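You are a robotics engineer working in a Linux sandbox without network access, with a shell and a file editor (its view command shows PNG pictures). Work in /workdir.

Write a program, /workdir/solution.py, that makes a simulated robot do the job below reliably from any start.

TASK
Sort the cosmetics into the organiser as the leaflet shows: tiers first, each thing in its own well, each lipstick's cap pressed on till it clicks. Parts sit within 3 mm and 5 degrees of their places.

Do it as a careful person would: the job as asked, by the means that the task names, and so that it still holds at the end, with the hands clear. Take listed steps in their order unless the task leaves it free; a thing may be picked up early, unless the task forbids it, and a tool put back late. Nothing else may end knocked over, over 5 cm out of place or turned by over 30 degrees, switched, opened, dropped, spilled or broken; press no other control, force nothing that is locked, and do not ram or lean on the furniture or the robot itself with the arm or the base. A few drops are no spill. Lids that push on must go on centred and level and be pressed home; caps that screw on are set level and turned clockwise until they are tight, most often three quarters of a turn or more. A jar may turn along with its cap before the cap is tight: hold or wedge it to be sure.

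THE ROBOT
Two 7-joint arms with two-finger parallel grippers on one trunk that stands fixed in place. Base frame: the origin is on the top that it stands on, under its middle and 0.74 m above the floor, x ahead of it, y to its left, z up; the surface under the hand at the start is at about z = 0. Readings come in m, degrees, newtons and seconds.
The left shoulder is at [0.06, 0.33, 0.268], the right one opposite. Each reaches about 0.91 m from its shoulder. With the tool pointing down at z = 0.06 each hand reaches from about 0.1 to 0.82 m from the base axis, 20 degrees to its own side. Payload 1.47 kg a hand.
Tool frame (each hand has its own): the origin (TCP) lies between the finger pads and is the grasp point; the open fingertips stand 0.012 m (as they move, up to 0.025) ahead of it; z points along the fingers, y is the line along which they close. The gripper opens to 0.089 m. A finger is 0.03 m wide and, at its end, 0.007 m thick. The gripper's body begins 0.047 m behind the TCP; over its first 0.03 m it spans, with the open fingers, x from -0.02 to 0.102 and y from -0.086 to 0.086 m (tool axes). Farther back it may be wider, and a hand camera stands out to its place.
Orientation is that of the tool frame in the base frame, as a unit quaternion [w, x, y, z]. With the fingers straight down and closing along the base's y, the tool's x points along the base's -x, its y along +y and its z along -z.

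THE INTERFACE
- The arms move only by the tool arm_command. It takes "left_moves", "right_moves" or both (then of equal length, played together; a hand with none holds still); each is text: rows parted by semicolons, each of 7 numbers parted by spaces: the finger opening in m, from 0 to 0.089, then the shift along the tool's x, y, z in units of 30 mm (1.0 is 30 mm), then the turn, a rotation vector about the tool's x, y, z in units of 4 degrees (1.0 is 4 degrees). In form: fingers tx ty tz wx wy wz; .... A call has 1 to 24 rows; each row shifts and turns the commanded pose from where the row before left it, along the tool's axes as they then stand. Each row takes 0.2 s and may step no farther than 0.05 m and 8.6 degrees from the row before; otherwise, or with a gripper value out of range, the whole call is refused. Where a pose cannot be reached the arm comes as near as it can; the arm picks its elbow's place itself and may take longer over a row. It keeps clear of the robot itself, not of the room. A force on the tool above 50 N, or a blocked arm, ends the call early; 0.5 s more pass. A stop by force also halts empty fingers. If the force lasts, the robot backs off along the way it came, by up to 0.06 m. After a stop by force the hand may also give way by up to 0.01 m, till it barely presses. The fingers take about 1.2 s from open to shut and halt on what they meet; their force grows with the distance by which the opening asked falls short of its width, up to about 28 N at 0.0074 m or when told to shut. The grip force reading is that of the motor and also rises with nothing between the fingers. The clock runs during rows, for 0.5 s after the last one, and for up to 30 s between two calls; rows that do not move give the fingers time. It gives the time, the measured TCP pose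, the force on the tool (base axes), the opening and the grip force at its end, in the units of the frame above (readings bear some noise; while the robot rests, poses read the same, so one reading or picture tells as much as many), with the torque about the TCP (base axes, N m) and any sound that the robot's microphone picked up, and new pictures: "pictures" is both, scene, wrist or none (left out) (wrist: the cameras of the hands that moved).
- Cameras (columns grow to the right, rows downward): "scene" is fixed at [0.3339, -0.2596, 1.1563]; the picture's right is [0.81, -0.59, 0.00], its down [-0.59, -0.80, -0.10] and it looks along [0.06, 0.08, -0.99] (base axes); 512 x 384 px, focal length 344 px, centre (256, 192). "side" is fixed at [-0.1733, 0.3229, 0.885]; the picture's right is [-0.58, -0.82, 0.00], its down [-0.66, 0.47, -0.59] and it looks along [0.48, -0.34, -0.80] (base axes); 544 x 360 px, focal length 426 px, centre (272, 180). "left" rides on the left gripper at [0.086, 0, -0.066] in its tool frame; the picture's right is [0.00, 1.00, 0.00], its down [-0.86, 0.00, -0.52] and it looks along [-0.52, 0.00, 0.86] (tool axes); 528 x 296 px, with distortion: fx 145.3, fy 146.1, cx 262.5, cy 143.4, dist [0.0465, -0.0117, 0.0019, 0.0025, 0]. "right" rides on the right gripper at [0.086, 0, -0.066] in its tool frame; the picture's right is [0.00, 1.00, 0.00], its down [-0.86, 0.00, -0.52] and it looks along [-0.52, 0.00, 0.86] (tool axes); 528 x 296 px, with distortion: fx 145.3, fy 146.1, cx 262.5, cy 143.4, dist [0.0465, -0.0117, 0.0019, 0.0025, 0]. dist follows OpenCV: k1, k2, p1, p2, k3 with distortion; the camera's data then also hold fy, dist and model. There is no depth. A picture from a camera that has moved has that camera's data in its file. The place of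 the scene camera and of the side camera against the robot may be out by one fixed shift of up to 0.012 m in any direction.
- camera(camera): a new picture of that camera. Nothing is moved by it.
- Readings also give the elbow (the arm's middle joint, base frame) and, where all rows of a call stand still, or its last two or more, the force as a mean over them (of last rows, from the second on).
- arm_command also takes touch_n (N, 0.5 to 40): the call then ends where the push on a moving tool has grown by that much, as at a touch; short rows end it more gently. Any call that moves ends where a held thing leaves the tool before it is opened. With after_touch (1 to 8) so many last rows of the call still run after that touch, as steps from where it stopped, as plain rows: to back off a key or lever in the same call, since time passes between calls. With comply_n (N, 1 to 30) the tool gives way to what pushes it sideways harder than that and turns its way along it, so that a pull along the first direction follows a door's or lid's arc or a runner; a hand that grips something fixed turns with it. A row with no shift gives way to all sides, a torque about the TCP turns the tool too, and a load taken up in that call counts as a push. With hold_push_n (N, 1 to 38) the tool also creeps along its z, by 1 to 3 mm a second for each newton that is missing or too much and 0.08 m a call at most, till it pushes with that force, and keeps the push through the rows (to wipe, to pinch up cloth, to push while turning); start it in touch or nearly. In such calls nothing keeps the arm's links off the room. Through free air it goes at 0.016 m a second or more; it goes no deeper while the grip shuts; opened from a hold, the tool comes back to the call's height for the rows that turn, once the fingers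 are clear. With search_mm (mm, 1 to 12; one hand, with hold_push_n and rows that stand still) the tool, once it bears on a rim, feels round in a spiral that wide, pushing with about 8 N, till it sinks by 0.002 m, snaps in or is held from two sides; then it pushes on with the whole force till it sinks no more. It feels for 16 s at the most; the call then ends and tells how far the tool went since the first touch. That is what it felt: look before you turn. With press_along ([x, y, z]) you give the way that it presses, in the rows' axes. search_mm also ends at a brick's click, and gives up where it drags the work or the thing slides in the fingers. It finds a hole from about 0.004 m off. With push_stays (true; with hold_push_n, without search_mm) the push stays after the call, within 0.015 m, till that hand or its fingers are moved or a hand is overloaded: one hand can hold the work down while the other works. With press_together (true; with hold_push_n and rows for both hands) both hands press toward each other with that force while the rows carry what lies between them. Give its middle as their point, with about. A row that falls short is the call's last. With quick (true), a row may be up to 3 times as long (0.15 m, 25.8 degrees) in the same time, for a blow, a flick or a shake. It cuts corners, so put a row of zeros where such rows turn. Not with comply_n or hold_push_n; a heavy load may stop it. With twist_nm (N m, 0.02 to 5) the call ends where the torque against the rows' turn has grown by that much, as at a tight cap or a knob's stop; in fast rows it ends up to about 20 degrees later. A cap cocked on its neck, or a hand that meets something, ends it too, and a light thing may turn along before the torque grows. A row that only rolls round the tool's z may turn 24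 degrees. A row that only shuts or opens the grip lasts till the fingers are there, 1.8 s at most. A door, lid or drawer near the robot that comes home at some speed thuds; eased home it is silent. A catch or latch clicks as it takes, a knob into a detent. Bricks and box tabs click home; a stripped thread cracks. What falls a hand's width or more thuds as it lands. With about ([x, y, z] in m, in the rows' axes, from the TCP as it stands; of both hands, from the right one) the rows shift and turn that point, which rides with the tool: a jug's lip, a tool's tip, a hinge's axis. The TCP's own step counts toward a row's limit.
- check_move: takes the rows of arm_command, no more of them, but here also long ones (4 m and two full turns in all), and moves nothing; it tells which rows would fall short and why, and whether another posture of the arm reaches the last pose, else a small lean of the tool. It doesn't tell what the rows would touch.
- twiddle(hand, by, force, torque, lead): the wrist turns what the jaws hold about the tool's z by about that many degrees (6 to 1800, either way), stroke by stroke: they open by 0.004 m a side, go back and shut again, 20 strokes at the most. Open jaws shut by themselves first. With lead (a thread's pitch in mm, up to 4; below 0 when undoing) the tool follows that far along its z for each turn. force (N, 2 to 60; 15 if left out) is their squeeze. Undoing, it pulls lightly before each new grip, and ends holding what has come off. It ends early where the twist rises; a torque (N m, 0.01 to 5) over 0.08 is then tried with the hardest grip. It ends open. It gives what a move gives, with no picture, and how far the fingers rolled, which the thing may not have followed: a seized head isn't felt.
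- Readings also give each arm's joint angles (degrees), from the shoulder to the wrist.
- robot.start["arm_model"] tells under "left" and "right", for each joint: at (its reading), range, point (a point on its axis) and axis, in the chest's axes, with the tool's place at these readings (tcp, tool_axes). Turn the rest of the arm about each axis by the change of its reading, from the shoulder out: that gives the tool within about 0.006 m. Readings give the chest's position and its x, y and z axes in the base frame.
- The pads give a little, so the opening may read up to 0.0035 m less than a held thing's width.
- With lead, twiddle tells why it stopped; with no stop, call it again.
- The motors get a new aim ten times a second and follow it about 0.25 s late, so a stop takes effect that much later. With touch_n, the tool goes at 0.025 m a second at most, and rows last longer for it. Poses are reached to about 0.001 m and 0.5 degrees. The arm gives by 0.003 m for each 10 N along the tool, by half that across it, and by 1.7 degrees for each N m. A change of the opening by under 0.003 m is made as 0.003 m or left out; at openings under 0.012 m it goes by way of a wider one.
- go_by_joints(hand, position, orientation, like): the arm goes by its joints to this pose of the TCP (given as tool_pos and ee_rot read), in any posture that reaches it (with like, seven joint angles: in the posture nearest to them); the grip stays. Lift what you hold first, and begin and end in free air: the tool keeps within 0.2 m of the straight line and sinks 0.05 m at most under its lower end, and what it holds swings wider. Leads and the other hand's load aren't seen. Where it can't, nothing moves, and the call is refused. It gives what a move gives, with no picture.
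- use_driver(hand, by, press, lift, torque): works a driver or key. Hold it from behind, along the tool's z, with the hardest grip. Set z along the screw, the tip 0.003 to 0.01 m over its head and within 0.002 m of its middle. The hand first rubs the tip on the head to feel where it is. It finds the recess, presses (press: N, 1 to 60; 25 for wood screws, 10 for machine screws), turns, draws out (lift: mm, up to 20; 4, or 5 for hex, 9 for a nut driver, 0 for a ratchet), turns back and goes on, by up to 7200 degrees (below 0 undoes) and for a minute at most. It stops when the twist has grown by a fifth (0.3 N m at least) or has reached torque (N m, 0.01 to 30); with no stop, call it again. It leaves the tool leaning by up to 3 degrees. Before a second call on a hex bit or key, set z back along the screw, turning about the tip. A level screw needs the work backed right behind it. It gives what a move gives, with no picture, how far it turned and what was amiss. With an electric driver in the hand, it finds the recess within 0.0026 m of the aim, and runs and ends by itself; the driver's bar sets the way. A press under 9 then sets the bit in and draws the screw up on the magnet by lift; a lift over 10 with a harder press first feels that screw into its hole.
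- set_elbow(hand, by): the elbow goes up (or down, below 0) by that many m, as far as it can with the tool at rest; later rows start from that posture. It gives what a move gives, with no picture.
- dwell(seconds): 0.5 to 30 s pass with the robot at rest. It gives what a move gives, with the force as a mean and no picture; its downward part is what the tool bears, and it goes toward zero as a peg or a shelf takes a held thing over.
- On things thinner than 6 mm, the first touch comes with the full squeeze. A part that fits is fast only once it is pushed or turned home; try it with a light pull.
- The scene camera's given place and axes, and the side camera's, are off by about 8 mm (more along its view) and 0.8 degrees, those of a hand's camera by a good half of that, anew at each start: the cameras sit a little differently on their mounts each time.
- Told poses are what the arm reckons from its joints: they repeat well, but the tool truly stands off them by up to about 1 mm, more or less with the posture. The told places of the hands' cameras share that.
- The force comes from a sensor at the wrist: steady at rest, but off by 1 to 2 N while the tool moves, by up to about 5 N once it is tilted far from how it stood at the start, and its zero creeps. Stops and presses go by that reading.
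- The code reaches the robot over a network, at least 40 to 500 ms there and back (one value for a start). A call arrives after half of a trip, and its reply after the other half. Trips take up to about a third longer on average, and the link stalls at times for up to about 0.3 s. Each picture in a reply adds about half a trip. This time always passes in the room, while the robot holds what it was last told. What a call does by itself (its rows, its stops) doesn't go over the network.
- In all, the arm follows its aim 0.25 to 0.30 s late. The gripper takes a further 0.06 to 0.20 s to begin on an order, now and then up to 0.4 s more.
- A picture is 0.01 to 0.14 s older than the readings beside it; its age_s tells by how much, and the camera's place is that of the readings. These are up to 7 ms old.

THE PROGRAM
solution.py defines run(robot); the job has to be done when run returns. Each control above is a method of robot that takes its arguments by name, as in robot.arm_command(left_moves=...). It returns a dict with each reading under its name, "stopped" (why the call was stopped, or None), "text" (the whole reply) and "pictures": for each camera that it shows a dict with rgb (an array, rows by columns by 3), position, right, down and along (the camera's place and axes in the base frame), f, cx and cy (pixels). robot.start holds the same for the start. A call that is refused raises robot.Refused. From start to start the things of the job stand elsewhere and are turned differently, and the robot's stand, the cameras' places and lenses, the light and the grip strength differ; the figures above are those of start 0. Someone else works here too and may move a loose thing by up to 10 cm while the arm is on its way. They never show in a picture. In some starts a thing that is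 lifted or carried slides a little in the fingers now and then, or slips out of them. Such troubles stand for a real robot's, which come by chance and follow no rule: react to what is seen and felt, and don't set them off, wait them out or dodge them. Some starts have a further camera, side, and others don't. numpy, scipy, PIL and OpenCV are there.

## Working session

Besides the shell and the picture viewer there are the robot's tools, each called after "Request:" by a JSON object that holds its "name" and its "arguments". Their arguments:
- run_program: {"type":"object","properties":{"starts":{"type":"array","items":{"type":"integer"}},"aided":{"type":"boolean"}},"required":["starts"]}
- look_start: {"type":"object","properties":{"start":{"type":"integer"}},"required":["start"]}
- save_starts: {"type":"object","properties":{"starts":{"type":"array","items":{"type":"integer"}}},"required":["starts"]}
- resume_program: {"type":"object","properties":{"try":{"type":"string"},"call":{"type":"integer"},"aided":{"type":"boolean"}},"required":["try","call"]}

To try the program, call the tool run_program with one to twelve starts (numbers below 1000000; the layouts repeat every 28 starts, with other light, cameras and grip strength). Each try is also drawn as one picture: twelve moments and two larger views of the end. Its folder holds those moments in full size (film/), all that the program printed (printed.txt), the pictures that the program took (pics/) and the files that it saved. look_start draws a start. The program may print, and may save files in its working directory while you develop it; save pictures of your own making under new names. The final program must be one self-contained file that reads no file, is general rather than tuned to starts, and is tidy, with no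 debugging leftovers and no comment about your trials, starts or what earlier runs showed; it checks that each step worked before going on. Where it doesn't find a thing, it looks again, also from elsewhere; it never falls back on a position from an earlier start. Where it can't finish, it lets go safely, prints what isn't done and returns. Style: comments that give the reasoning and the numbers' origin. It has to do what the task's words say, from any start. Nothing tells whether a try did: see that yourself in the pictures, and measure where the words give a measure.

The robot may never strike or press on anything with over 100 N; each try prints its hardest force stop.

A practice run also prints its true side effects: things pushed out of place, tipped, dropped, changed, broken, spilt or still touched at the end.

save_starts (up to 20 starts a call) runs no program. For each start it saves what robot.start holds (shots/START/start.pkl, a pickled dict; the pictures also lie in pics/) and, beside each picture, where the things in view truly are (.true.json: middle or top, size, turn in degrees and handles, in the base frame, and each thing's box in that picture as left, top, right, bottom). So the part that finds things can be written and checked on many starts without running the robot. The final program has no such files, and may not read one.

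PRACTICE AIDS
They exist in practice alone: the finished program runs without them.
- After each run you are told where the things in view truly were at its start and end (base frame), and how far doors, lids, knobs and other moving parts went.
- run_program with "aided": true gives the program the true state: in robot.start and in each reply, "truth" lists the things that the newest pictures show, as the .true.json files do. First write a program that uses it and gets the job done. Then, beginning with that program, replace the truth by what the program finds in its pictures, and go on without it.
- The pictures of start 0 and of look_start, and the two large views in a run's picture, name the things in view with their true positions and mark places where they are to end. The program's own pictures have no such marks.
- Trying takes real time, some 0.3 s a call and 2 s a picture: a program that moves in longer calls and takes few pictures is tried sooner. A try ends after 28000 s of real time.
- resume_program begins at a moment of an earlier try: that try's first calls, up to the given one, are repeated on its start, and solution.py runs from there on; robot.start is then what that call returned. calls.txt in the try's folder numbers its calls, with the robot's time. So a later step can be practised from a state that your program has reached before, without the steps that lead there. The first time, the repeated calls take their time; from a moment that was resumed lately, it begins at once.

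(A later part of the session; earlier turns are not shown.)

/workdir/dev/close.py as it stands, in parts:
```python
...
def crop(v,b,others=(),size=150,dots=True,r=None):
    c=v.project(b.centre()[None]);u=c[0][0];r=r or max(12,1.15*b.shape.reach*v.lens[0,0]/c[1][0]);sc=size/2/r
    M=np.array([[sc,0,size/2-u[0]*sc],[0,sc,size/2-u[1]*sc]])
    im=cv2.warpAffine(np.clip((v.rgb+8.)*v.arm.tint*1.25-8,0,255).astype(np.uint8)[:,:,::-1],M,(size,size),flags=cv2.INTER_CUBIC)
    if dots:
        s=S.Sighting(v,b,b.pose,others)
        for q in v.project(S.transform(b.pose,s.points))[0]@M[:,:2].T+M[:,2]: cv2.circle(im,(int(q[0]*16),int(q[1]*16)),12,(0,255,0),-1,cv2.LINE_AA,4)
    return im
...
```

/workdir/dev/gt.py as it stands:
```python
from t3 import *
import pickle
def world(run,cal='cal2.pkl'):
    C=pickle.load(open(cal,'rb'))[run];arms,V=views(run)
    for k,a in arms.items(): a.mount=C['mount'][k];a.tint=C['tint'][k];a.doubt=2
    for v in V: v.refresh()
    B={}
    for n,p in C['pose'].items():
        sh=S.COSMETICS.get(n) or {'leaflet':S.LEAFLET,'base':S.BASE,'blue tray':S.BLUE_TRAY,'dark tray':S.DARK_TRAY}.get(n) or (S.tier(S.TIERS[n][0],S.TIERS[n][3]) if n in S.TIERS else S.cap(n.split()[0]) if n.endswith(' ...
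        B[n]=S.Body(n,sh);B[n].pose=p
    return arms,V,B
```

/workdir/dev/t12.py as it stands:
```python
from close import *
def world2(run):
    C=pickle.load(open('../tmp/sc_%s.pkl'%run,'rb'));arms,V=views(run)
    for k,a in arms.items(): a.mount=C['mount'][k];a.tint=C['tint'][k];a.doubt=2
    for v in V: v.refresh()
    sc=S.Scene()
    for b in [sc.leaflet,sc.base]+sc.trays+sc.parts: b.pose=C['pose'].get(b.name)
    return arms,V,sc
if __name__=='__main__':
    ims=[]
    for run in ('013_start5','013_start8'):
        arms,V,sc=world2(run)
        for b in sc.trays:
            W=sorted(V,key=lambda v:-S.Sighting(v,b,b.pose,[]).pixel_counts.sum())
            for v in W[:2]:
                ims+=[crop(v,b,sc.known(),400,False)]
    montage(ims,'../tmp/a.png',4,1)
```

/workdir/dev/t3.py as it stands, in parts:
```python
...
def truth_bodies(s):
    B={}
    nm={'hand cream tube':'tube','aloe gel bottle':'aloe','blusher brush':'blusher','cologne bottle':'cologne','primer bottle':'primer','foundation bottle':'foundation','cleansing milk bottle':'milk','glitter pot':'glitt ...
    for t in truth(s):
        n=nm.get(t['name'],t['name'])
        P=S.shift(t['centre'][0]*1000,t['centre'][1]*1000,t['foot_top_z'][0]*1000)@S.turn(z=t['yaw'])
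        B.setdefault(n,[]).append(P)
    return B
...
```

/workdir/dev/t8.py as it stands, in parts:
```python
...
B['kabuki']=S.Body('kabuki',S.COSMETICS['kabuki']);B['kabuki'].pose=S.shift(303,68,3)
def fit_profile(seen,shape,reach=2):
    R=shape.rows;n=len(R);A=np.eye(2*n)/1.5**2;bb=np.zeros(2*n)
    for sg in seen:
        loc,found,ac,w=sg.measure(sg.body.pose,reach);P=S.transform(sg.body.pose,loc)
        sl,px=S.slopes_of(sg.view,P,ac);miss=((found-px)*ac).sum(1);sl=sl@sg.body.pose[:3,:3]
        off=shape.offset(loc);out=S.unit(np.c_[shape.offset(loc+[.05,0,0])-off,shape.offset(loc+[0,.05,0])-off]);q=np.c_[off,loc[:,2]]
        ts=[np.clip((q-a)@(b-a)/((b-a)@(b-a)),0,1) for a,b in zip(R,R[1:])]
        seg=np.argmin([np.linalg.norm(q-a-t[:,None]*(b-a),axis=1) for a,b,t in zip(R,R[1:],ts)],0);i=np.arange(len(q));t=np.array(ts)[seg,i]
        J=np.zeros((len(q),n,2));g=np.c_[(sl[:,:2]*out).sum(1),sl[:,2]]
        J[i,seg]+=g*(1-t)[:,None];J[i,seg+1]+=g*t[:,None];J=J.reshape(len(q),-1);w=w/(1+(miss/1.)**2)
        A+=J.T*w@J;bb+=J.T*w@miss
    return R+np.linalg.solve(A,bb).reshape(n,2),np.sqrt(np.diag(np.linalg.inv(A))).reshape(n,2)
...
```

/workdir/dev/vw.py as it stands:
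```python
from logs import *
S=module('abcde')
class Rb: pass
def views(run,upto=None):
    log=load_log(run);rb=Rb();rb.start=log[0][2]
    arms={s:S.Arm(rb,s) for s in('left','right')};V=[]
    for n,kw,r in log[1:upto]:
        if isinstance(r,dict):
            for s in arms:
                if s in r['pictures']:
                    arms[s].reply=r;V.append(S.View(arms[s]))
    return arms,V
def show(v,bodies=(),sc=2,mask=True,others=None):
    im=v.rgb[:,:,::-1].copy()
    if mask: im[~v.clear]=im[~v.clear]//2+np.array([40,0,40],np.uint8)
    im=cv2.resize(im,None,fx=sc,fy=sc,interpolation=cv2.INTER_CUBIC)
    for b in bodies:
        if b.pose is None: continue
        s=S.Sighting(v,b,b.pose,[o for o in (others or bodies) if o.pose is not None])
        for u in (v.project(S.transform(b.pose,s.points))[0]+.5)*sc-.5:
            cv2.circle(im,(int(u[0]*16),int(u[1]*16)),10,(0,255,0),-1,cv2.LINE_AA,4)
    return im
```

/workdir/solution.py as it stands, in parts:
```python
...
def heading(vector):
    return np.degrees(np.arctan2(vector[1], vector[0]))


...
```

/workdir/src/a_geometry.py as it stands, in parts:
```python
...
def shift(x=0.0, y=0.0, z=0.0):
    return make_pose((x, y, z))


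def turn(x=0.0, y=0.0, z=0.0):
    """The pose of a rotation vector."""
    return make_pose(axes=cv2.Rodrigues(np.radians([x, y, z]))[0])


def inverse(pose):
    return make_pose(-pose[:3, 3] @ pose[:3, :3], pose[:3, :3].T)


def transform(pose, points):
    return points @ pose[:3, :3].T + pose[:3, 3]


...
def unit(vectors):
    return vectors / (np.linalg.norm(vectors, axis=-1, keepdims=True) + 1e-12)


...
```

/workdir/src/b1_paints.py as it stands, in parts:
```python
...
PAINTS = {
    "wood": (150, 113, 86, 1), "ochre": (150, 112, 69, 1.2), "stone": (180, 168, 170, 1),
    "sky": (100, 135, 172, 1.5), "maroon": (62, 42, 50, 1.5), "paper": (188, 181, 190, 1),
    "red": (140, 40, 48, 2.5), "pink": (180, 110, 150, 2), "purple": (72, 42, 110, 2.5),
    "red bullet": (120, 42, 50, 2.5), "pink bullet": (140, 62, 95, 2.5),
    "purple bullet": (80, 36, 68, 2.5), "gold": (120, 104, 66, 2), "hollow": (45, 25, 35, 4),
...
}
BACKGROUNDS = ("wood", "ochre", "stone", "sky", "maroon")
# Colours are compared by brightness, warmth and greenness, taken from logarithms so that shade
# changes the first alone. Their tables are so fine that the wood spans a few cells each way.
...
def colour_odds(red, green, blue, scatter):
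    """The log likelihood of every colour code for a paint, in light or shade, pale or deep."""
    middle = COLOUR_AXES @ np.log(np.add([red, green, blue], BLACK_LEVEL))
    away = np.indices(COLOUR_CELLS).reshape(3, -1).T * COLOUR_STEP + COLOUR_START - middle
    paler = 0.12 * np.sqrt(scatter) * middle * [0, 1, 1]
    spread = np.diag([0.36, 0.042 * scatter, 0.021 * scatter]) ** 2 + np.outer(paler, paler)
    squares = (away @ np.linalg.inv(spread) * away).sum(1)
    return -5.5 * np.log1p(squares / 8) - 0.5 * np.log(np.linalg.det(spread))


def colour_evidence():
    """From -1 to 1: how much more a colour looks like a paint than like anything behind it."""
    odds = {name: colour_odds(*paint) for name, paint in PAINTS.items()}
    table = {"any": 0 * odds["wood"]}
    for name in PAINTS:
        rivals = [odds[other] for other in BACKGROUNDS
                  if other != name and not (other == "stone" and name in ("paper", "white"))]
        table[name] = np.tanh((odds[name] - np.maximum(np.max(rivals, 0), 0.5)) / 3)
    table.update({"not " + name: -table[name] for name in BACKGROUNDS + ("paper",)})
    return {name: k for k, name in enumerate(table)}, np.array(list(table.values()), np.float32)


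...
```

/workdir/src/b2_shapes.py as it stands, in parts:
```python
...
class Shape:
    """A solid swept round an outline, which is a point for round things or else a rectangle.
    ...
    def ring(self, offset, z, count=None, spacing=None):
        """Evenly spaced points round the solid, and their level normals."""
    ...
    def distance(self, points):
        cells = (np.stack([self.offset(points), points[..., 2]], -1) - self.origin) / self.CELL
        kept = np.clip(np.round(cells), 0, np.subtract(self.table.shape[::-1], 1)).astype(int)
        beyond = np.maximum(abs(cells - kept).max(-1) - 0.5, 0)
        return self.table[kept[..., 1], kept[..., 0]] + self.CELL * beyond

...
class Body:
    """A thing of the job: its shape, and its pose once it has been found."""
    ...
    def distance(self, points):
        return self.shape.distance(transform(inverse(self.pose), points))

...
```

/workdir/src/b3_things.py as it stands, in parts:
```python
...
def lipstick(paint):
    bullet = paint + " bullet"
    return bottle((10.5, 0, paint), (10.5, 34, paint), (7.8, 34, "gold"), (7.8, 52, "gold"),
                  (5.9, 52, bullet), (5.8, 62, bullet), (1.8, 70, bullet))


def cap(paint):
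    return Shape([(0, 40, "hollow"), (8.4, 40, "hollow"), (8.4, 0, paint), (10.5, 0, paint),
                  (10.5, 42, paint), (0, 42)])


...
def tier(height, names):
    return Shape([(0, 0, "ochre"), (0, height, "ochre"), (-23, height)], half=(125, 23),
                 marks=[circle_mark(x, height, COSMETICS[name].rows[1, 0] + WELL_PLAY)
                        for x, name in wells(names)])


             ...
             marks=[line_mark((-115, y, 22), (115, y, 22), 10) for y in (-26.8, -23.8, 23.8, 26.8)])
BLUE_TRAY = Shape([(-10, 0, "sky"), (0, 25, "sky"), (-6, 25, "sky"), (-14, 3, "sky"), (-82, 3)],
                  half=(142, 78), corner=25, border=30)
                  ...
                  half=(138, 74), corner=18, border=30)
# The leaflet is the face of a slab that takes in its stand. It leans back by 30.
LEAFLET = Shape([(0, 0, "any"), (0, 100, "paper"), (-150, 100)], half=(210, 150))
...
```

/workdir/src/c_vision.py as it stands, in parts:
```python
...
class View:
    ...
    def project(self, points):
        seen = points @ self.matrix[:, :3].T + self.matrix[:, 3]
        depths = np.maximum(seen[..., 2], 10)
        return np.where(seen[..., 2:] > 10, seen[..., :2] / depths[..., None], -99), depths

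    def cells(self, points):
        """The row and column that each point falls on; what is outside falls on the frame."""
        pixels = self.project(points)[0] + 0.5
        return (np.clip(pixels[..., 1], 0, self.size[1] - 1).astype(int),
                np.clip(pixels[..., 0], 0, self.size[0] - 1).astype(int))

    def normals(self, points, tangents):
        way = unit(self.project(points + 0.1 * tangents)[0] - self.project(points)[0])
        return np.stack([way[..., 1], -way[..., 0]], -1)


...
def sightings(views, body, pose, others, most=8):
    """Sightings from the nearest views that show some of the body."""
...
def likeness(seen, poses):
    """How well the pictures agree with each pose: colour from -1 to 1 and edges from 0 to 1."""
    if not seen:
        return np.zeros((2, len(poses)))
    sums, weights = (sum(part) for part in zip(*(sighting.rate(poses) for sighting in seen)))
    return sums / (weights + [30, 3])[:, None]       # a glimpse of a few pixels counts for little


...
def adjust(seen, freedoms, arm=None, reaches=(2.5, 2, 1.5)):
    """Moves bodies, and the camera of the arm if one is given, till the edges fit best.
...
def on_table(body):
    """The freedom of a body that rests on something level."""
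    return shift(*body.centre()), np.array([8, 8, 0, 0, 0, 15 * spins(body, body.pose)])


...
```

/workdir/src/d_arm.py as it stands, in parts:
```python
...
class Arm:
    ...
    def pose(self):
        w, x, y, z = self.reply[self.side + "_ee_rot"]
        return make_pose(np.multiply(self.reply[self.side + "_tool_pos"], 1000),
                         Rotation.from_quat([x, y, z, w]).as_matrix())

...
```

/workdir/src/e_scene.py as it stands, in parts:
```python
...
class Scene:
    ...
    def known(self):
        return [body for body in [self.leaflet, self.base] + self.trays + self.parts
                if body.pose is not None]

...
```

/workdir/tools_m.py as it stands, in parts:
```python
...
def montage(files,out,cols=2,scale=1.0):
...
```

View /workdir/tmp/a.png

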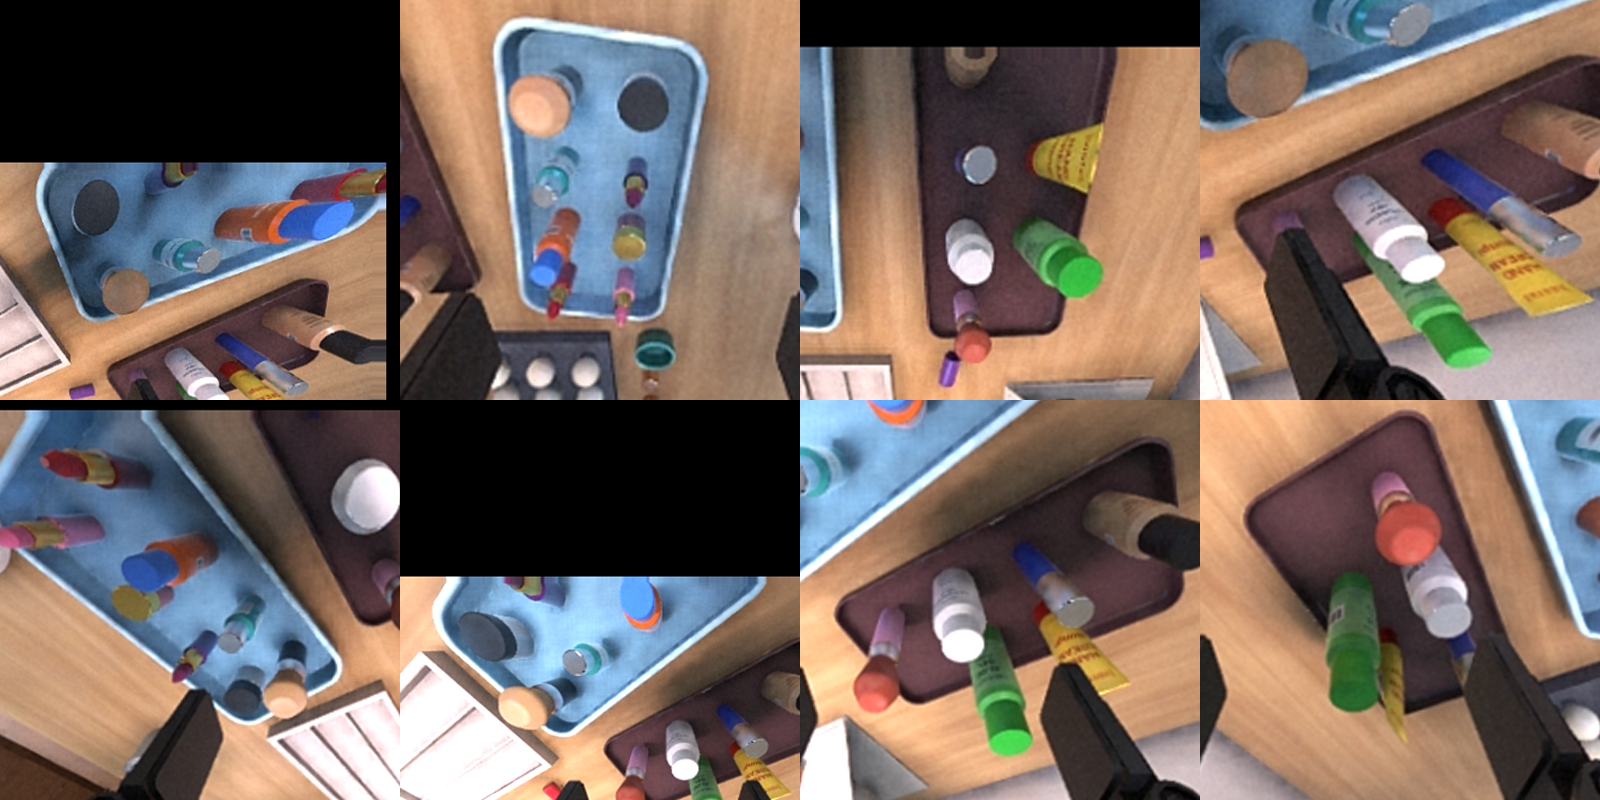

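```bash
cd /workdir/dev && cat > t13.py <<'E'
from t12 import *
from scipy.optimize import minimize
Ws=[world2(r) for r in ('013_start5','013_start8','013_start14','013_start11')]
k=int(sys.argv[1]);paint=['sky','maroon'][k];fz=[3,4][k]
def mk(p): return S.Shape([(0,p[2],paint),(-30,p[2])],half=p[:2],corner=p[3])
def cost(p,refit=False):
    sh=mk(p);tot=n=0
    for arms,V,sc in Ws:
        b=sc.trays[k];P=S.transform(b.pose,sh.edge_points);T=sh.edge_tangents@b.pose[:3,:3].T
        for v in V:
            if v.arm.side!='left': continue
            ok=v.clear[v.cells(P)];px=v.project(P[ok])[0];ac=v.normals(P[ok],T[ok])
            if ok.sum()<10: continue
            # wood outside, not wood inside
            ev=S.EVIDENCE[S.PAINT_INDEX['wood'],v.codes]
            out=np.sign(((px-v.project(b.pose[None,:3,3]+[0,0,p[2]])[0])*ac).sum(1))[:,None]*ac
            f=lambda d:cv2.remap(ev,(px+d*out)[None].astype(np.float32),None,cv2.INTER_LINEAR)[0]
            tot+=(f(.7)+f(1.5)-f(-.7)-f(-1.5)).sum();n+=ok.sum()
    return -tot/n
p=np.array([[142,78,25,25],[138,74,12,18]][k],float)
for rep in range(3):
    r=minimize(cost,p,method='Nelder-Mead',options=dict(initial_simplex=p+np.r_[np.zeros((1,4)),np.eye(4)*-3],xatol=.1,fatol=1e-3));p=r.x;print(p,r.fun)
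    for arms,V,sc in Ws:
        b=sc.trays[k];P0=b.pose;all_=Ws;Ws=[(arms,V,sc)]
        def c2(q): b.pose=P0@S.shift(q[0],q[1])@S.turn(z=q[2]/2);return cost(p)
        q=minimize(c2,np.zeros(3),method='Nelder-Mead',options=dict(initial_simplex=np.r_[np.zeros((1,3)),np.eye(3)*2],xatol=.1,fatol=1e-3)).x;c2(q);Ws=all_
for arms,V,sc in Ws[:2]:
    print([S.transform(S.inverse(sc.trays[k].pose),b.pose[:3,3])[:2].round(1) for b in sc.cosmetics if b.pose is not None and abs(b.pose[2,3]-fz)<.5])
E
export OMP_NUM_THREADS=1 OPENBLAS_NUM_THREADS=1; python3 t13.py 0 > ../tmp/o0 2>&1 & python3 t13.py 1 > ../tmp/o1 2>&1; wait; cat ../tmp/o0 ../tmp/o1 | sed 's/array//g'
```

```text
[144.11  80.18  26.01  32.13] -2.1771543757809244
[144.01  80.03  26.16  32.27] -2.325634031367481
[143.94  80.04  26.2   32.22] -2.329403909512004
[([-96.9, -33.5]), ([-33.1, -32.6]), ([ 31. , -32.1]), ([94.7, 32. ]), ([30.7, 31.6]), ([-96.8,  31.2])]
[([-97.5, -31.4]), ([-31.9, -32.5]), ([ 32.1, -32.7]), ([96.4, 31.8]), ([-32. ,  32.3]), ([32.7, 32. ]), ([-96.1,  32. ])]
[138.61  74.13  13.13  23.4 ] -1.9592354854619018
[138.53  74.13  13.69  22.6 ] -2.194287424904079
[138.5   74.06  13.79  22.66] -2.1982244533141646
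[([ 31.8, -32.1]), ([-33. , -31.9]), ([31.9, 31.5]), ([-96.4,  31.8]), ([96.1, 30.9]), ([-32.2,  31.4])]
[([ 31.6, -31.7]), ([-32.8, -32.2]), ([31.1, 32.9]), ([-96.8,  32.6]), ([96.4, 31.7]), ([-32.4,  32. ])]
```

```bash
cd /workdir && python3 - <<'E'
p='src/b3_things.py';s=open(p).read()
a=s.index('BLUE_TRAY');b=s.index('# The leaflet is')
s=s[:a]+'''BLUE_TRAY = Shape([(-5, 0, "sky"), (0, 26, "sky"), (-5, 26, "sky"), (-10, 3, "sky"), (-80, 3)],
                  half=(144, 80), corner=32, border=30)
DARK_TRAY = Shape([(-3, 0, "maroon"), (0, 14, "maroon"), (-4, 14, "maroon"), (-7, 4, "maroon"), (-74, 4)],
                  half=(138.5, 74), corner=23, border=30)
'''+s[b:]
open(p,'w').write(s)
E
cd dev && sed -i 's/^arms,TH=close_views.*/if __name__=="__main__":\n  arms,TH=close_views();_,V,B=world("012_start0")/' t8.py && python3 - <<'E'
s=open('t8.py').read();a=s.index('def fit_profile');b=s.index("if __name__=='__main__'")
open('close.py','a').write(s[a:b])
E
cat > t14.py <<'E'
from t12 import *
import collections
Ws=[world2(r) for r in SURVEYS[:-1]]
for k in (0,1):
    seen=[]
    for arms,V,sc in Ws:
        b=sc.trays[k];S.adjust(S.sightings(V,b,b.pose,sc.known()),{b:S.on_table(b)});seen+=S.sightings(V,b,b.pose,sc.known())
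    print(fit_profile(seen,b.shape)[0].ravel())
# lipsticks from their neighbours on the tray's grid
D=collections.defaultdict(list);ims=[]
for arms,V,sc in Ws:
    N={b.name:b for b in sc.parts}
    g=N['glitter'].pose[:3,3];u=(g-N['wax'].pose[:3,3])/2;w=N['primer'].pose[:3,3]-g
    for n,p in (('red',g+u+w),('pink',g+u),('purple',g-u)): N[n+' lipstick'].pose=S.shift(*p)
    for b in sc.cosmetics: S.adjust(S.sightings(V,b,b.pose,sc.known()),{b:S.on_table(b)})
    for b in sc.cosmetics+sc.caps:
        seen=S.sightings(V,b,b.pose,sc.known())
        D[b.name,'L'].append(S.likeness(seen,b.pose[None]).T)
        if b.name.endswith('stick') and len(ims)<24: ims+=[crop(s.view,b,[],130,False) for s in seen[:4]]
        for sg in seen:
            v=sg.view;c=v.cells(S.transform(b.pose,sg.skin));col=np.log((v.smooth[c]+8.)*v.arm.tint)
            for nm,k in S.PAINT_INDEX.items():
                m=sg.paints==k
                if m.any() and nm!='any': D[b.name,nm].append(np.c_[col,sg.pixel_counts,S.EVIDENCE[k,v.codes[c]]][m])
    for b in sc.caps: ims+=[crop(s.view,b,[],130,False) for s in S.sightings(V,b,b.pose,sc.known())[:4]] if len(ims)<72 and len(ims)>=24 else []
rng=np.random.default_rng(0);last=None
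for k in D:
    X=np.vstack(D[k])
    if k[1]=='L': print('\n',k[0],X.mean(0),X.sum(1).min().round(2),end=': ');continue
    X=X[rng.choice(len(X),3000,p=X[:,3]/X[:,3].sum())];q=np.percentile(X[:,:3]@S.COLOUR_AXES.T,[16,50,84],axis=0)
    print(k[1],(np.exp(np.linalg.solve(S.COLOUR_AXES,q[1]))-8).round().astype(int),((q[2]-q[0])/2/[.36,.042,.021]).round(1),'%.2f'%X[:,4].mean(),end=' | ')
montage(ims[:72],'../tmp/a.png',12,1)
E
python3 t14.py
```

```text
[ -5.04   1.12  -0.27  26.18  -5.48  26.86  -9.71   1.97 -80.     3.  ]
[ -2.5    1.44  -0.27  14.34  -3.14  14.88  -6.74   4.78 -74.     4.  ]

 tube [0.52 0.74] 1.1: red [65 19 17] [0.6 4.2 7.3] -0.02 | yellow [145 111  48] [0.6 2.1 4.3] 0.57 | 
 aloe [0.69 0.83] 1.44: aloe [62 86 62] [0.8 1.2 5. ] 0.69 | green [ 48 120  49] [0.8 1.5 9.8] 0.70 | 
 mascara [0.35 0.77] 1.1: navy [33 33 74] [0.7 3.8 2.7] 0.73 | silver [102 100 106] [0.4 1.3 1. ] 0.20 | 
 blusher [0.54 0.68] 1.13: rose [99 65 87] [0.8 0.8 2. ] 0.43 | rust [128  61  53] [0.9 1.7 2.7] 0.70 | 
 kabuki [-0.04  0.79] 0.61: black [28 42 56] [1.1 1.1 1. ] -0.53 | peach [143 109  90] [0.9 1.6 1.1] 0.06 | 
 cologne [0.14 0.67] 0.71: silver [103 110 124] [0.6 1.1 1. ] 0.45 | teal [ 59  95 117] [0.7 2.8 6. ] 0.07 | 
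 primer [0.35 0.82] 1.02: orange [101  67  62] [0.7 5.6 2.4] 0.17 | blue [ 49  85 164] [0.8 3.4 4.1] 0.58 | 
 foundation [0.33 0.75] 0.9: black [37 32 33] [0.8 2.8 1.7] 0.18 | beige [95 70 59] [0.8 1.1 1.8] 0.45 | 
 milk [0.79 0.83] 1.48: white [138 129 140] [1.1 0.7 1.8] 0.78 | 
 red lipstick [-0.34  0.79] 0.37: red [66 54 70] [0.7 3.8 6.8] -0.66 | red bullet [96 37 44] [ 0.7  3.4 10.5] 0.40 | gold [91 71 55] [0.5 2.9 5.8] -0.51 | 
 pink lipstick [-0.09  0.71] 0.49: pink [ 92  74 103] [0.6 2.2 4.6] -0.06 | pink bullet [135  71  94] [0.6 1.2 5.5] 0.42 | gold [98 79 64] [0.4 2.6 6.2] -0.50 | 
 purple lipstick [-0.24  0.8 ] 0.44: purple [51 60 92] [0.7 1.7 5.4] -0.57 | purple bullet [74 41 62] [0.6 1.7 9.8] 0.24 | gold [85 80 66] [0.5 3.  4.9] -0.04 | 
 glitter [0.36 0.81] 1.06: gold [104  97  67] [0.5 2.9 2.6] 0.52 | rose [76 70 89] [0.6 1.8 3.4] 0.01 | 
 wax [0.57 0.81] 1.19: black [44 50 60] [0.7 1.5 1.1] 0.63 | grey [ 73  88 109] [0.5 1.  1.3] 0.42 | 
 red cap [0.26 0.75] 0.93: red [166  55  61] [ 0.6  1.9 10.7] 0.55 | hollow [165  49  58] [0.6 1.6 8.1] -0.24 | 
 pink cap [0.15 0.7 ] 0.7: pink [220 143 173] [0.8 1.3 3.6] 0.55 | hollow [227 146 183] [0.7 1.1 2.9] -0.64 | 
 purple cap [0.2  0.76] 0.87: purple [101  64 122] [0.7 2.6 8.9] 0.38 | hollow [ 97  59 123] [0.7 1.6 6.1] -0.09 | 
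```

View /workdir/tmp/a.png

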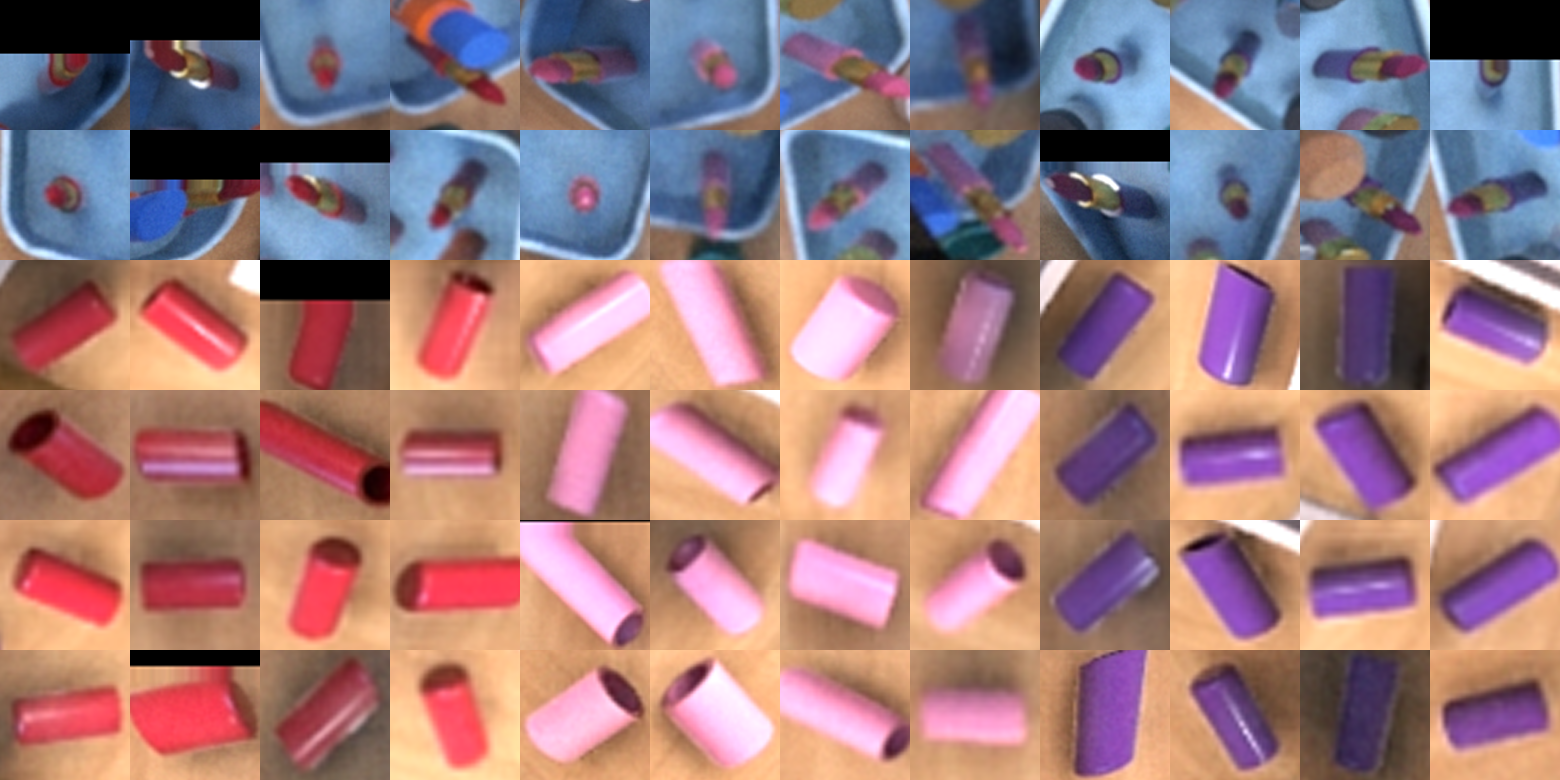

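```bash
cd /workdir && python3 - <<'E'
p='src/b1_paints.py';s=open(p).read()
a=s.index('    "red": (140');b=s.index('}\nBACKGROUNDS')
s=s[:a]+'''    "red": (160, 45, 52, 2.2), "pink": (205, 130, 165, 1.8), "purple": (92, 52, 122, 2.2),
    "red bullet": (100, 35, 42, 2.2), "pink bullet": (135, 70, 94, 2),
    "purple bullet": (74, 38, 62, 2.2), "gold": (115, 102, 66, 2),
    "yellow": (145, 111, 48, 2), "aloe": (62, 90, 62, 2.2), "green": (46, 120, 48, 2.2),
    "navy": (33, 33, 76, 2.2), "silver": (103, 105, 115, 1.3), "rose": (99, 65, 87, 1.6),
    "rust": (130, 61, 53, 1.6), "black": (39, 39, 44, 1.5), "peach": (150, 112, 91, 1.2),
    "teal": (50, 98, 110, 2), "orange": (130, 65, 45, 2.2), "blue": (49, 85, 164, 2),
    "beige": (100, 74, 61, 1.3), "white": (150, 141, 152, 1), "grey": (80, 88, 102, 1.3),
'''+s[b:]
s=s.replace('''BACKGROUNDS = (''','''GLOSSY = ("red", "pink", "purple", "rose", "teal", "orange", "grey", "black")
BACKGROUNDS = (''')
s=s.replace("paler = 0.12 * np.sqrt(scatter) * middle * [0, 1, 1]","paler = 0.11 * scatter * middle * [0, 1, 1]")
s=s.replace('''    table = {"any": 0 * odds["wood"]}
''','''    for name in GLOSSY:       # seen steeply from above, their sides half mirror the blue tray
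        for part in (0.25, 0.5):
            blend = (1 - part) * np.array(PAINTS[name][:3]) + part * np.array(PAINTS["sky"][:3])
            odds[name] = np.maximum(odds[name], colour_odds(*blend * (1 - 0.9 * part), 1.8))
    table = {"any": 0 * odds["wood"]}
''')
open(p,'w').write(s)
p='src/b3_things.py';s=open(p).read()
s=s.replace('''(7.8, 34, "gold"), (7.8, 52, "gold"),''','''(7.8, 34, "any"), (7.8, 52, "any"),''')
s=s.replace('''Shape([(0, 40, "hollow"), (8.4, 40, "hollow"), (8.4, 0, paint)''','''Shape([(0, 40, "any"), (8.4, 40, "any"), (8.4, 0, paint)''')
open(p,'w').write(s)
E
cd dev && python3 t14.py | cut -d: -f1 | tr '\n' ' ' && cat > t15.py <<'E'
from t12 import *
for run in SURVEYS:
    arms,V,sc=world2(run)
    for b in sc.caps:
        S.adjust(S.sightings(V,b,b.pose,sc.known()),{b:S.on_table(b)})
        out=[[],[]]
        for v in V:
            eye=S.transform(S.inverse(b.pose),v.eye);d=np.linalg.norm(eye)
            for e,(z,sg) in enumerate(((0,-1),(42,1))):
                f=sg*(eye[2]-z)/d
                if f<.3 or d>420: continue
                disc=S.transform(b.pose,b.shape.ring(4,z,8)[0]);up=b.pose[2,:3];side=S.transform(b.pose,np.array([up*10.5+[0,0,zz] for zz in(10,16,21,26,32)]))
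                if not v.clear[v.cells(disc)].all() or not v.clear[v.cells(side)].all(): continue
                ray=disc[0]+np.outer(np.arange(5,200,5),S.unit(v.eye-disc[0]))
                if min(o.distance(ray).min() for o in sc.known() if o is not b)<2: continue
                L=np.log((v.smooth+8)*v.arm.tint).mean(2);px=21*f*v.lens[0,0]/v.project(disc)[1][0]
                out[e].append((px,np.median(L[v.cells(disc)])-np.median(L[v.cells(side)]),np.median(L[v.cells(disc)])))
        print(run[4:],b.name[:4],*[' '.join('%.0f:%.2f'%o[:2] for o in sorted(oo)[::-1][:3])+' |' for oo in out])
E
python3 t15.py
```

```text
[ -5.04   1.12  -0.27  26.18  -5.48  26.86  -9.71   1.97 -80.     3.  ] [ -2.5    1.44  -0.27  14.34  -3.14  14.88  -6.74   4.78 -74.     4.  ]   tube [0.54 0.74] 1.13  aloe [0.75 0.83] 1.51  mascara [0.34 0.77] 1.08  blusher [0.57 0.68] 1.17  kabuki [0.15 0.79] 0.78  cologne [0.28 0.67] 0.84  primer [0.58 0.82] 1.35  foundation [0.38 0.75] 0.97  milk [0.79 0.83] 1.49  red lipstick [0.16 0.79] 0.83  pink lipstick [0.41 0.71] 1.03  purple lipstick [0.2 0.8] 0.86  glitter [0.52 0.81] 1.21  wax [0.69 0.81] 1.4  red cap [0.39 0.75] 1.09  pink cap [0.46 0.7 ] 1.1  purple cap [0.32 0.76] 1.0 start0 red  5:-1.11 | 6:-0.36 |
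start0 pink  | 9:-1.03 6:-1.05 4:-0.75 |
start0 purp 6:-1.39 5:-0.82 5:-0.87 |  |
start1 red  3:-0.15 | 3:-0.81 |
start1 pink 5:-1.06 4:-0.69 | 8:-0.67 5:-0.75 |
start1 purp 8:-0.54 5:-0.56 4:-0.22 | 5:-0.88 |
start2 red  10:-1.40 9:-1.70 8:-1.31 |  |
start2 pink 4:-0.75 | 5:-1.06 |
start2 purp 4:-0.31 4:-0.26 |  |
start4 red   | 7:-0.70 6:-0.47 3:-0.11 |
start4 pink  | 6:-1.16 6:-1.07 5:-0.94 |
start4 purp 3:-0.68 |  |
start5 red  8:-0.36 7:-0.65 6:-0.46 | 3:-0.66 |
start5 pink  | 7:-1.16 7:-1.05 7:-0.89 |
start5 purp 5:-1.22 | 8:-0.57 5:-0.48 4:-0.42 |
start6 red  13:-1.39 6:-1.29 3:-0.80 |  |
start6 pink 5:-1.03 | 6:-0.66 |
start6 purp 7:-1.80 6:-1.30 6:-1.05 |  |
start8 red   |  |
start8 pink  | 6:-1.06 4:-0.56 |
start8 purp 6:-0.50 5:-0.55 5:-0.39 |  |
start11 red  4:-0.53 | 6:-1.08 4:-1.14 |
start11 pink  |  |
start11 purp 5:-1.00 | 5:-0.66 |
start14 red  7:-0.63 5:-0.26 5:-0.36 |  |
start14 pink 6:-1.26 6:-1.22 5:-1.00 | 7:-0.86 4:-0.76 |
start14 purp 7:-0.55 5:-0.59 | 4:-1.09 4:-0.77 |
start21 red   | 11:-0.53 10:-0.41 7:-0.59 |
start21 pink  | 9:-0.76 4:-0.84 |
start21 purp  | 4:-0.73 |
start23 red  5:-1.29 |  |
start23 pink  | 7:-0.94 6:-0.42 3:-0.63 |
start23 purp  | 10:-0.94 7:-1.12 |
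```

```bash
cd /workdir/dev && cat > t16.py <<'E'
from t3 import *
for s in range(28):
    T=truth_bodies(s);B=[]
    for n,(h,d,y,names) in S.TIERS.items():
        if n in T: b=S.Body(n,S.tier(h,names));b.pose=T[n][0];B.append(b)
    out=[]
    for i,b in enumerate(B):
        g=[min([o.distance(S.transform(b.pose,np.array([[x+dx,sd*23,b.shape.height-10] for dx in(-15,15) for sd in(-1,1)]))).min() for o in B[i+1:]]+[99]) for x in(-40,0,40)]
        out.append('%s(%.0f,%.0f,%.0f) %s'%(b.name[0],*b.pose[:2,3],S.heading(b.pose[:3,0]),np.round(g).astype(int) if min(g)<30 else ''))
    print(s,*out)
E
python3 t16.py; cat ../runs/008_start0/printed.txt | cut -c1-200 | head -40; grep -n "kabuki" ../runs/008_start0/solution.py
```

```text
0 l(333,-354,3)  m(351,-451,-12)  h(425,-587,163) 
1 l(376,-259,0) [20 19 18] m(381,-324,1)  h(404,-426,164) 
2 l(367,-459,-5)  m(374,-577,13)  h(286,-729,-17) 
3 l(385,-366,6) [30 32 34] m(302,-449,3)  h(418,-566,-158) 
4 l(413,-478,-2)  m(412,-569,12)  h(328,-685,-177) 
5 l(370,-202,0) [20 23 26] m(399,-275,-5)  h(470,-412,171) 
6 l(361,-363,7)  m(246,-452,2)  h(348,-586,154) 
7 l(265,-197,2)  m(304,-322,5)  h(432,-418,-3) 
8 l(270,-352,0) [43 36 30] m(292,-434,10)  h(338,-566,-155) 
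9 l(374,-263,6) [28 32 35] m(364,-342,1)  h(404,-440,-165) 
10 l(387,-251,3) [28 32 36] m(361,-329,-3)  h(449,-445,-157) 
11 l(270,-302,0)  m(289,-385,9)  h(213,-521,21) 
12 l(272,-238,179)  m(359,-366,11)  h(323,-542,-135) 
13 l(361,-448,-3)  m(360,-540,11)  h(327,-660,-166) 
14 l(270,-148,-5) [30 27 24] m(190,-222,0)  h(407,-354,8) 
15 l(370,-452,0)  m(346,-528,0)  h(321,-687,149) 
16 l(323,-352,2)  m(281,-432,-1)  h(402,-531,-4) 
17 l(367,-297,3)  m(376,-388,10)  h(343,-500,173) 
18 l(370,-452,0) [20 20 22] m(373,-519,-1)  h(300,-601,2) 
19 l(360,-254,-3)  m(298,-333,-4)  h(297,-448,-14) 
20 l(325,-262,1) [18 19 20] m(298,-327,179) [46 26 22] h(364,-454,150) 
21 l(339,-393,-4)  m(193,-477,-3)  h(254,-614,-171) 
22 l(380,-442,4)  m(269,-551,4)  h(312,-713,-142) 
23 l(407,-540,1)  m(355,-635,5)  h(336,-720,-2) 
24 l(281,-204,180) [28 24 21] m(318,-279,-5)  h(362,-398,162) 
25 l(326,-341,0) [29 26 24] m(355,-413,3)  h(400,-518,-10) 
26 l(390,-335,179)  m(300,-468,8)  h(412,-576,-11) 
27 l(299,-288,1)  m(320,-367,1)  h(426,-513,-36) 
J 181.6 [568. 179. 260.] e [-0.4  1.2 -0.2] [ 0.  0. -0.] cam F [-0.1, -0.1, -0.2] 0.0888 0.0 [0.01, 0.0, 0.0]  []
 183.8 [568. 179. 150.] e [ 0.1 -0.1 -0.1] [-0.08 -0.08 -0.  ] cam F [-0.2, -0.1, -0.5] 0.0397 0.0 [0.01, -0.02, 0.0]  []
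 184.9 [568.   179.    78.95] e [ 0.2  -0.5  -0.05] [-0.08 -0.08 -0.  ] cam F [-0.2, 0.0, -0.3] 0.0397 0.0 [0.01, -0.01, 0.0]  []
grip 187.6 [568.   179.    78.95] e [ 0.3  -0.2  -0.15] [-0.08 -0.08 -0.  ] cam F [-0.1, 0.0, -0.4] 0.0176 27.9 [0.0, -0.01, -0.01]  []
 189.4 [568. 179. 240.] e [-0.3 -0.2  0.4] [-0.08 -0.08 -0.  ] cam F [-0.3, -0.1, -0.5] 0.0176 28.0 [0.01, -0.03, 0.0]  []
 191.1 [510.  47. 240.] e [ 0.2 -0.8  0.2] [-0.08 -0.08 -0.  ] cam F [0.0, -0.2, -0.8] 0.0176 27.8 [0.02, 0.02, 0.0]  []
 192.7 [510.    47.    82.95] e [-0.2  -0.3  -0.55] [-0.08 -0.08 -0.  ] cam F [-0.3, 0.0, -0.8] 0.0176 27.8 [-0.02, -0.02, 0.0]  []
 194.9 [510.    47.    70.95] e [ 0.6  -0.5   7.75] [-0.08 -0.08 -0.  ] cam F [0.3, -0.2, -0.2] 0.0176 27.9 [0.0, 0.03, 0.0] stopped in row 8 (left hand): the force on the tool changed  []
 196.9 [510.6  46.5  78.7] e [0. 0. 0.] [0. 0. 0.] cam F [0.1, -0.2, -0.5] 0.0397 0.0 [0.02, 0.02, 0.0]  []
 198.7 [510.  47. 260.] e [-0.3  0.6  0.2] [0. 0. 0.] cam F [0.1, 0.1, -0.2] 0.0397 0.1 [-0.02, 0.02, 0.01]  []
J 200.8 [500. 239. 260.] e [ 0.3 -1.   0.1] [ 0.08 -0.08 -0.  ] cam F [0.2, -0.1, -0.2] 0.0397 0.1 [0.01, 0.05, 0.0]  []
 203.0 [500. 239. 150.] e [ 0.  -0.1  0.1] [ 0.08 -0.08 -0.  ] cam F [-0.1, -0.3, -0.4] 0.0456 0.0 [0.04, -0.01, 0.0]  []
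 204.2 [500.   239.    93.65] e [0.3  0.3  0.05] [ 0.08 -0.08 -0.  ] cam F [0.2, -0.1, -0.3] 0.0456 0.0 [0.01, 0.04, 0.0]  []
grip 206.4 [500.   239.    93.65] e [0.3  0.3  0.25] [ 0.08 -0.08 -0.  ] cam F [0.2, -0.2, -0.1] 0.0231 28.2 [0.02, 0.04, 0.0]  []
 207.9 [500. 239. 240.] e [-0.3  0.2  0.2] [ 0.08 -0.08 -0.  ] cam F [-0.3, 0.1, -1.0] 0.0231 28.2 [-0.02, -0.03, 0.01]  []
 209.9 [400.  50. 240.] e [-0.1 -0.3 -0.2] [-0.08 -0.08 -0.08] cam F [-0.3, 0.0, -1.2] 0.0231 28.0 [0.0, -0.04, 0.0]  []
 211.5 [400.    50.    97.65] e [-0.2   0.2  -0.75] [-0.08 -0.08 -0.  ] cam F [-0.4, -0.3, -1.3] 0.0231 27.7 [0.03, -0.05, 0.0]  []
 214.4 [400.    50.    85.65] e [ 0.7  -0.3   4.25] [-0.08 -0.08 -0.  ] cam F [-0.4, -0.2, 0.3] 0.0231 27.4 [0.0, -0.06, 0.0] stopped in row 11 (left hand): the force on the tool changed []
 216.2 [400.7  49.7  89.9] e [ 0.   0.  -0.1] [0. 0. 0.] cam F [-0.5, -0.1, -0.1] 0.046 0.1 [0.01, -0.06, 0.0]  []
 218.0 [400.  50. 260.] e [-0.6 -0.2 -0.2] [0. 0. 0.] cam F [-0.6, -0.1, -0.4] 0.046 0.0 [0.02, -0.07, 0.01]  []
J 220.3 [350. 450. 300.] e [-0.2  0.3 -0.5] [-0.   -0.16  0.08] cam F [-0.2, 0.1, -0.4] 0.046 0.1 [-0.02, -0.03, 0.01]  []
-- tube
 223.3 [ 400. -300.  260.] e [ 1.3  0.8 -1.2] [-0.21  0.14  0.1 ] cam F [-0.1, 0.0, 0.3] 0.0888 0.0 [0.01, 0.0, -0.01]  []
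 226.3 [510.  47. 200.] e [ 2.   0.  -1.5] [ 0.24  0.09 -0.  ] cam F [0.1, -0.3, 0.4] 0.0888 0.0 [0.06, 0.01, -0.01]  []
Q [7.5, 30.1, 41.3, 89.0, -20.6, 68.7, -40.4]
J 228.0 [510.  47. 200.] e [ 0.1 -0.3  0.2] [ 0.08 -0.08  0.08] cam F [0.2, 0.0, 0.1] 0.0888 0.0 [0.01, 0.04, -0.01]  []
 229.4 [510.  47. 150.] e [-0.1  0.  -0.4] [ 0.25 -0.07  0.08] cam F [0.0, 0.4, 0.2] 0.0403 0.1 [-0.05, 0.01, 0.0]  []
 230.6 [510.    47.    78.96] e [ 0.   -0.9  -0.56] [ 0.08 -0.08  0.08] cam [-0.01 -0.54 -0.51] [ 0.1  -0.05  0.14] F [0.3, 0.1, -0.1] 0.0403 0.0 [0.0, 0.05, 0.0]  []
grip 232.8 [510.    47.    78.96] e [-0.1  -0.9  -0.56] [ 0.08 -0.08  0.08] cam [-0.08 -0.54 -0.62] [ 0.11 -0.06  0.14] F [0.1, 0.0, 0.1] 0.0176 27.8 [0.01, 0.02, 0.0]  []
lift 234.9 [510.  47. 220.] e [-0.4  0.1 -0.1] [ 0.25 -0.07  0.08] cam [-0.39  0.37  0.23] [ 0.12 -0.07  0.14] F [0.0, -0.2, 0.2] 0.0176 27.6 [0.03, 0.01, -0.01]  []
 238.5 [ 400. -370.  260.] e [1.  0.4 0.8] [-0.24  0.08  0.16] cam F [0.1, -0.1, -0.4] 0.0176 26.8 [0.02, 0.02, 0.0]  []
Q [18.2, -27.9, -20.9, 136.1, -10.4, 70.6, -87.1]
 240.2 [ 400.   -370.     79.95] e [0.4  0.3  0.15] [-0.24  0.08  0.16] cam F [0.0, 0.1, -0.4] 0.0176 28.3 [0.0, 0.02, -0.01]  []
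down 242.7 [ 400.   -370.     70.95] e [0.9  0.4  3.45] [-0.24  0.08  0.16] cam F [-0.2, 0.0, 0.4] 0.0176 27.4 [0.0, -0.03, -0.01] stopped in row 9 (right hand): the force on the tool changed []
 246.0 [ 400.9 -369.6   74.4] e [-1.4 -0.2 -0.1] [0. 0. 0.] cam F [-0.1, 0.0, 0.1] 0.0888 0.0 [0.0, -0.01, -0.01]  []
 247.4 [ 400. -370.  170.] e [-0.8 -1.2  0.3] [ 0.08 -0.08  0.  ] cam F [0.0, 0.1, 0.2] 0.0888 0.1 [-0.02, 0.02, -0.02]  []
J 250.0 [ 400. -370.  170.] e [-0.1 -0.4 -0.3] [-0.   -0.23  0.  ] cam F [-0.3, 0.3, 0.1] 0.0888 0.1 [-0.04, -0.05, -0.01]  []
 251.2 [ 400. -370.  130.] e [ 0.3  0.2 -0.7] [-0.   -0.23  0.23] cam [-0.25  0.14 -0.4 ] [ 0.   -0.13  0.24] F [-0.1, 0.3, 0.5] 0.0888 0.1 [-0.03, 0.0, -0.01]  []
 252.8 [ 400. -370.  135.] e [0.2 0.1 0.2] [-0.19  0.02  0.17] cam [-0.31 -0.    0.03] [-0.28 -0.01  0.18] F [-0.2, 0.3, 0.1] 0.0888 0.0 [-0.02, -0.02, 0.01]  []
 254.3 [ 400. -370.  140.] e [ 0.3 -0.2 -0.3] [0.05 0.05 0.1 ] cam [-0.14  0.13 -0.16] [0.02 0.09 0.19] F [-0.2, -0.2, 0.2] 0.0888 0.0 [0.02, -0.03, -0.03]  []
70:    T={'pink':(.193,.238,.003,.021,.02),'red':(.255,.254,.003,.021,.02),'purple':(.225,.114,.003,.021,.02),'glitter':(.209,.176,.003,.031,.018),'wax':(.241,.052,.003,.037,.02),'cologne':(.287,.13,.003,.025,.05),'primer':(.271,.192,.003,.028,.06),'kabuki':(.303,.068,.003,.03,.02),
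77:    for n in ('tube','mascara','milk','foundation','kabuki','primer','cologne','red','purple','wax','glitter','pink'):
79:        ya=(15 if z0<.0035 else 3)-90*(n in('aloe','blusher','tube','milk','mascara','foundation','kabuki','primer','cologne','red','pink','purple','wax','glitter'))
```

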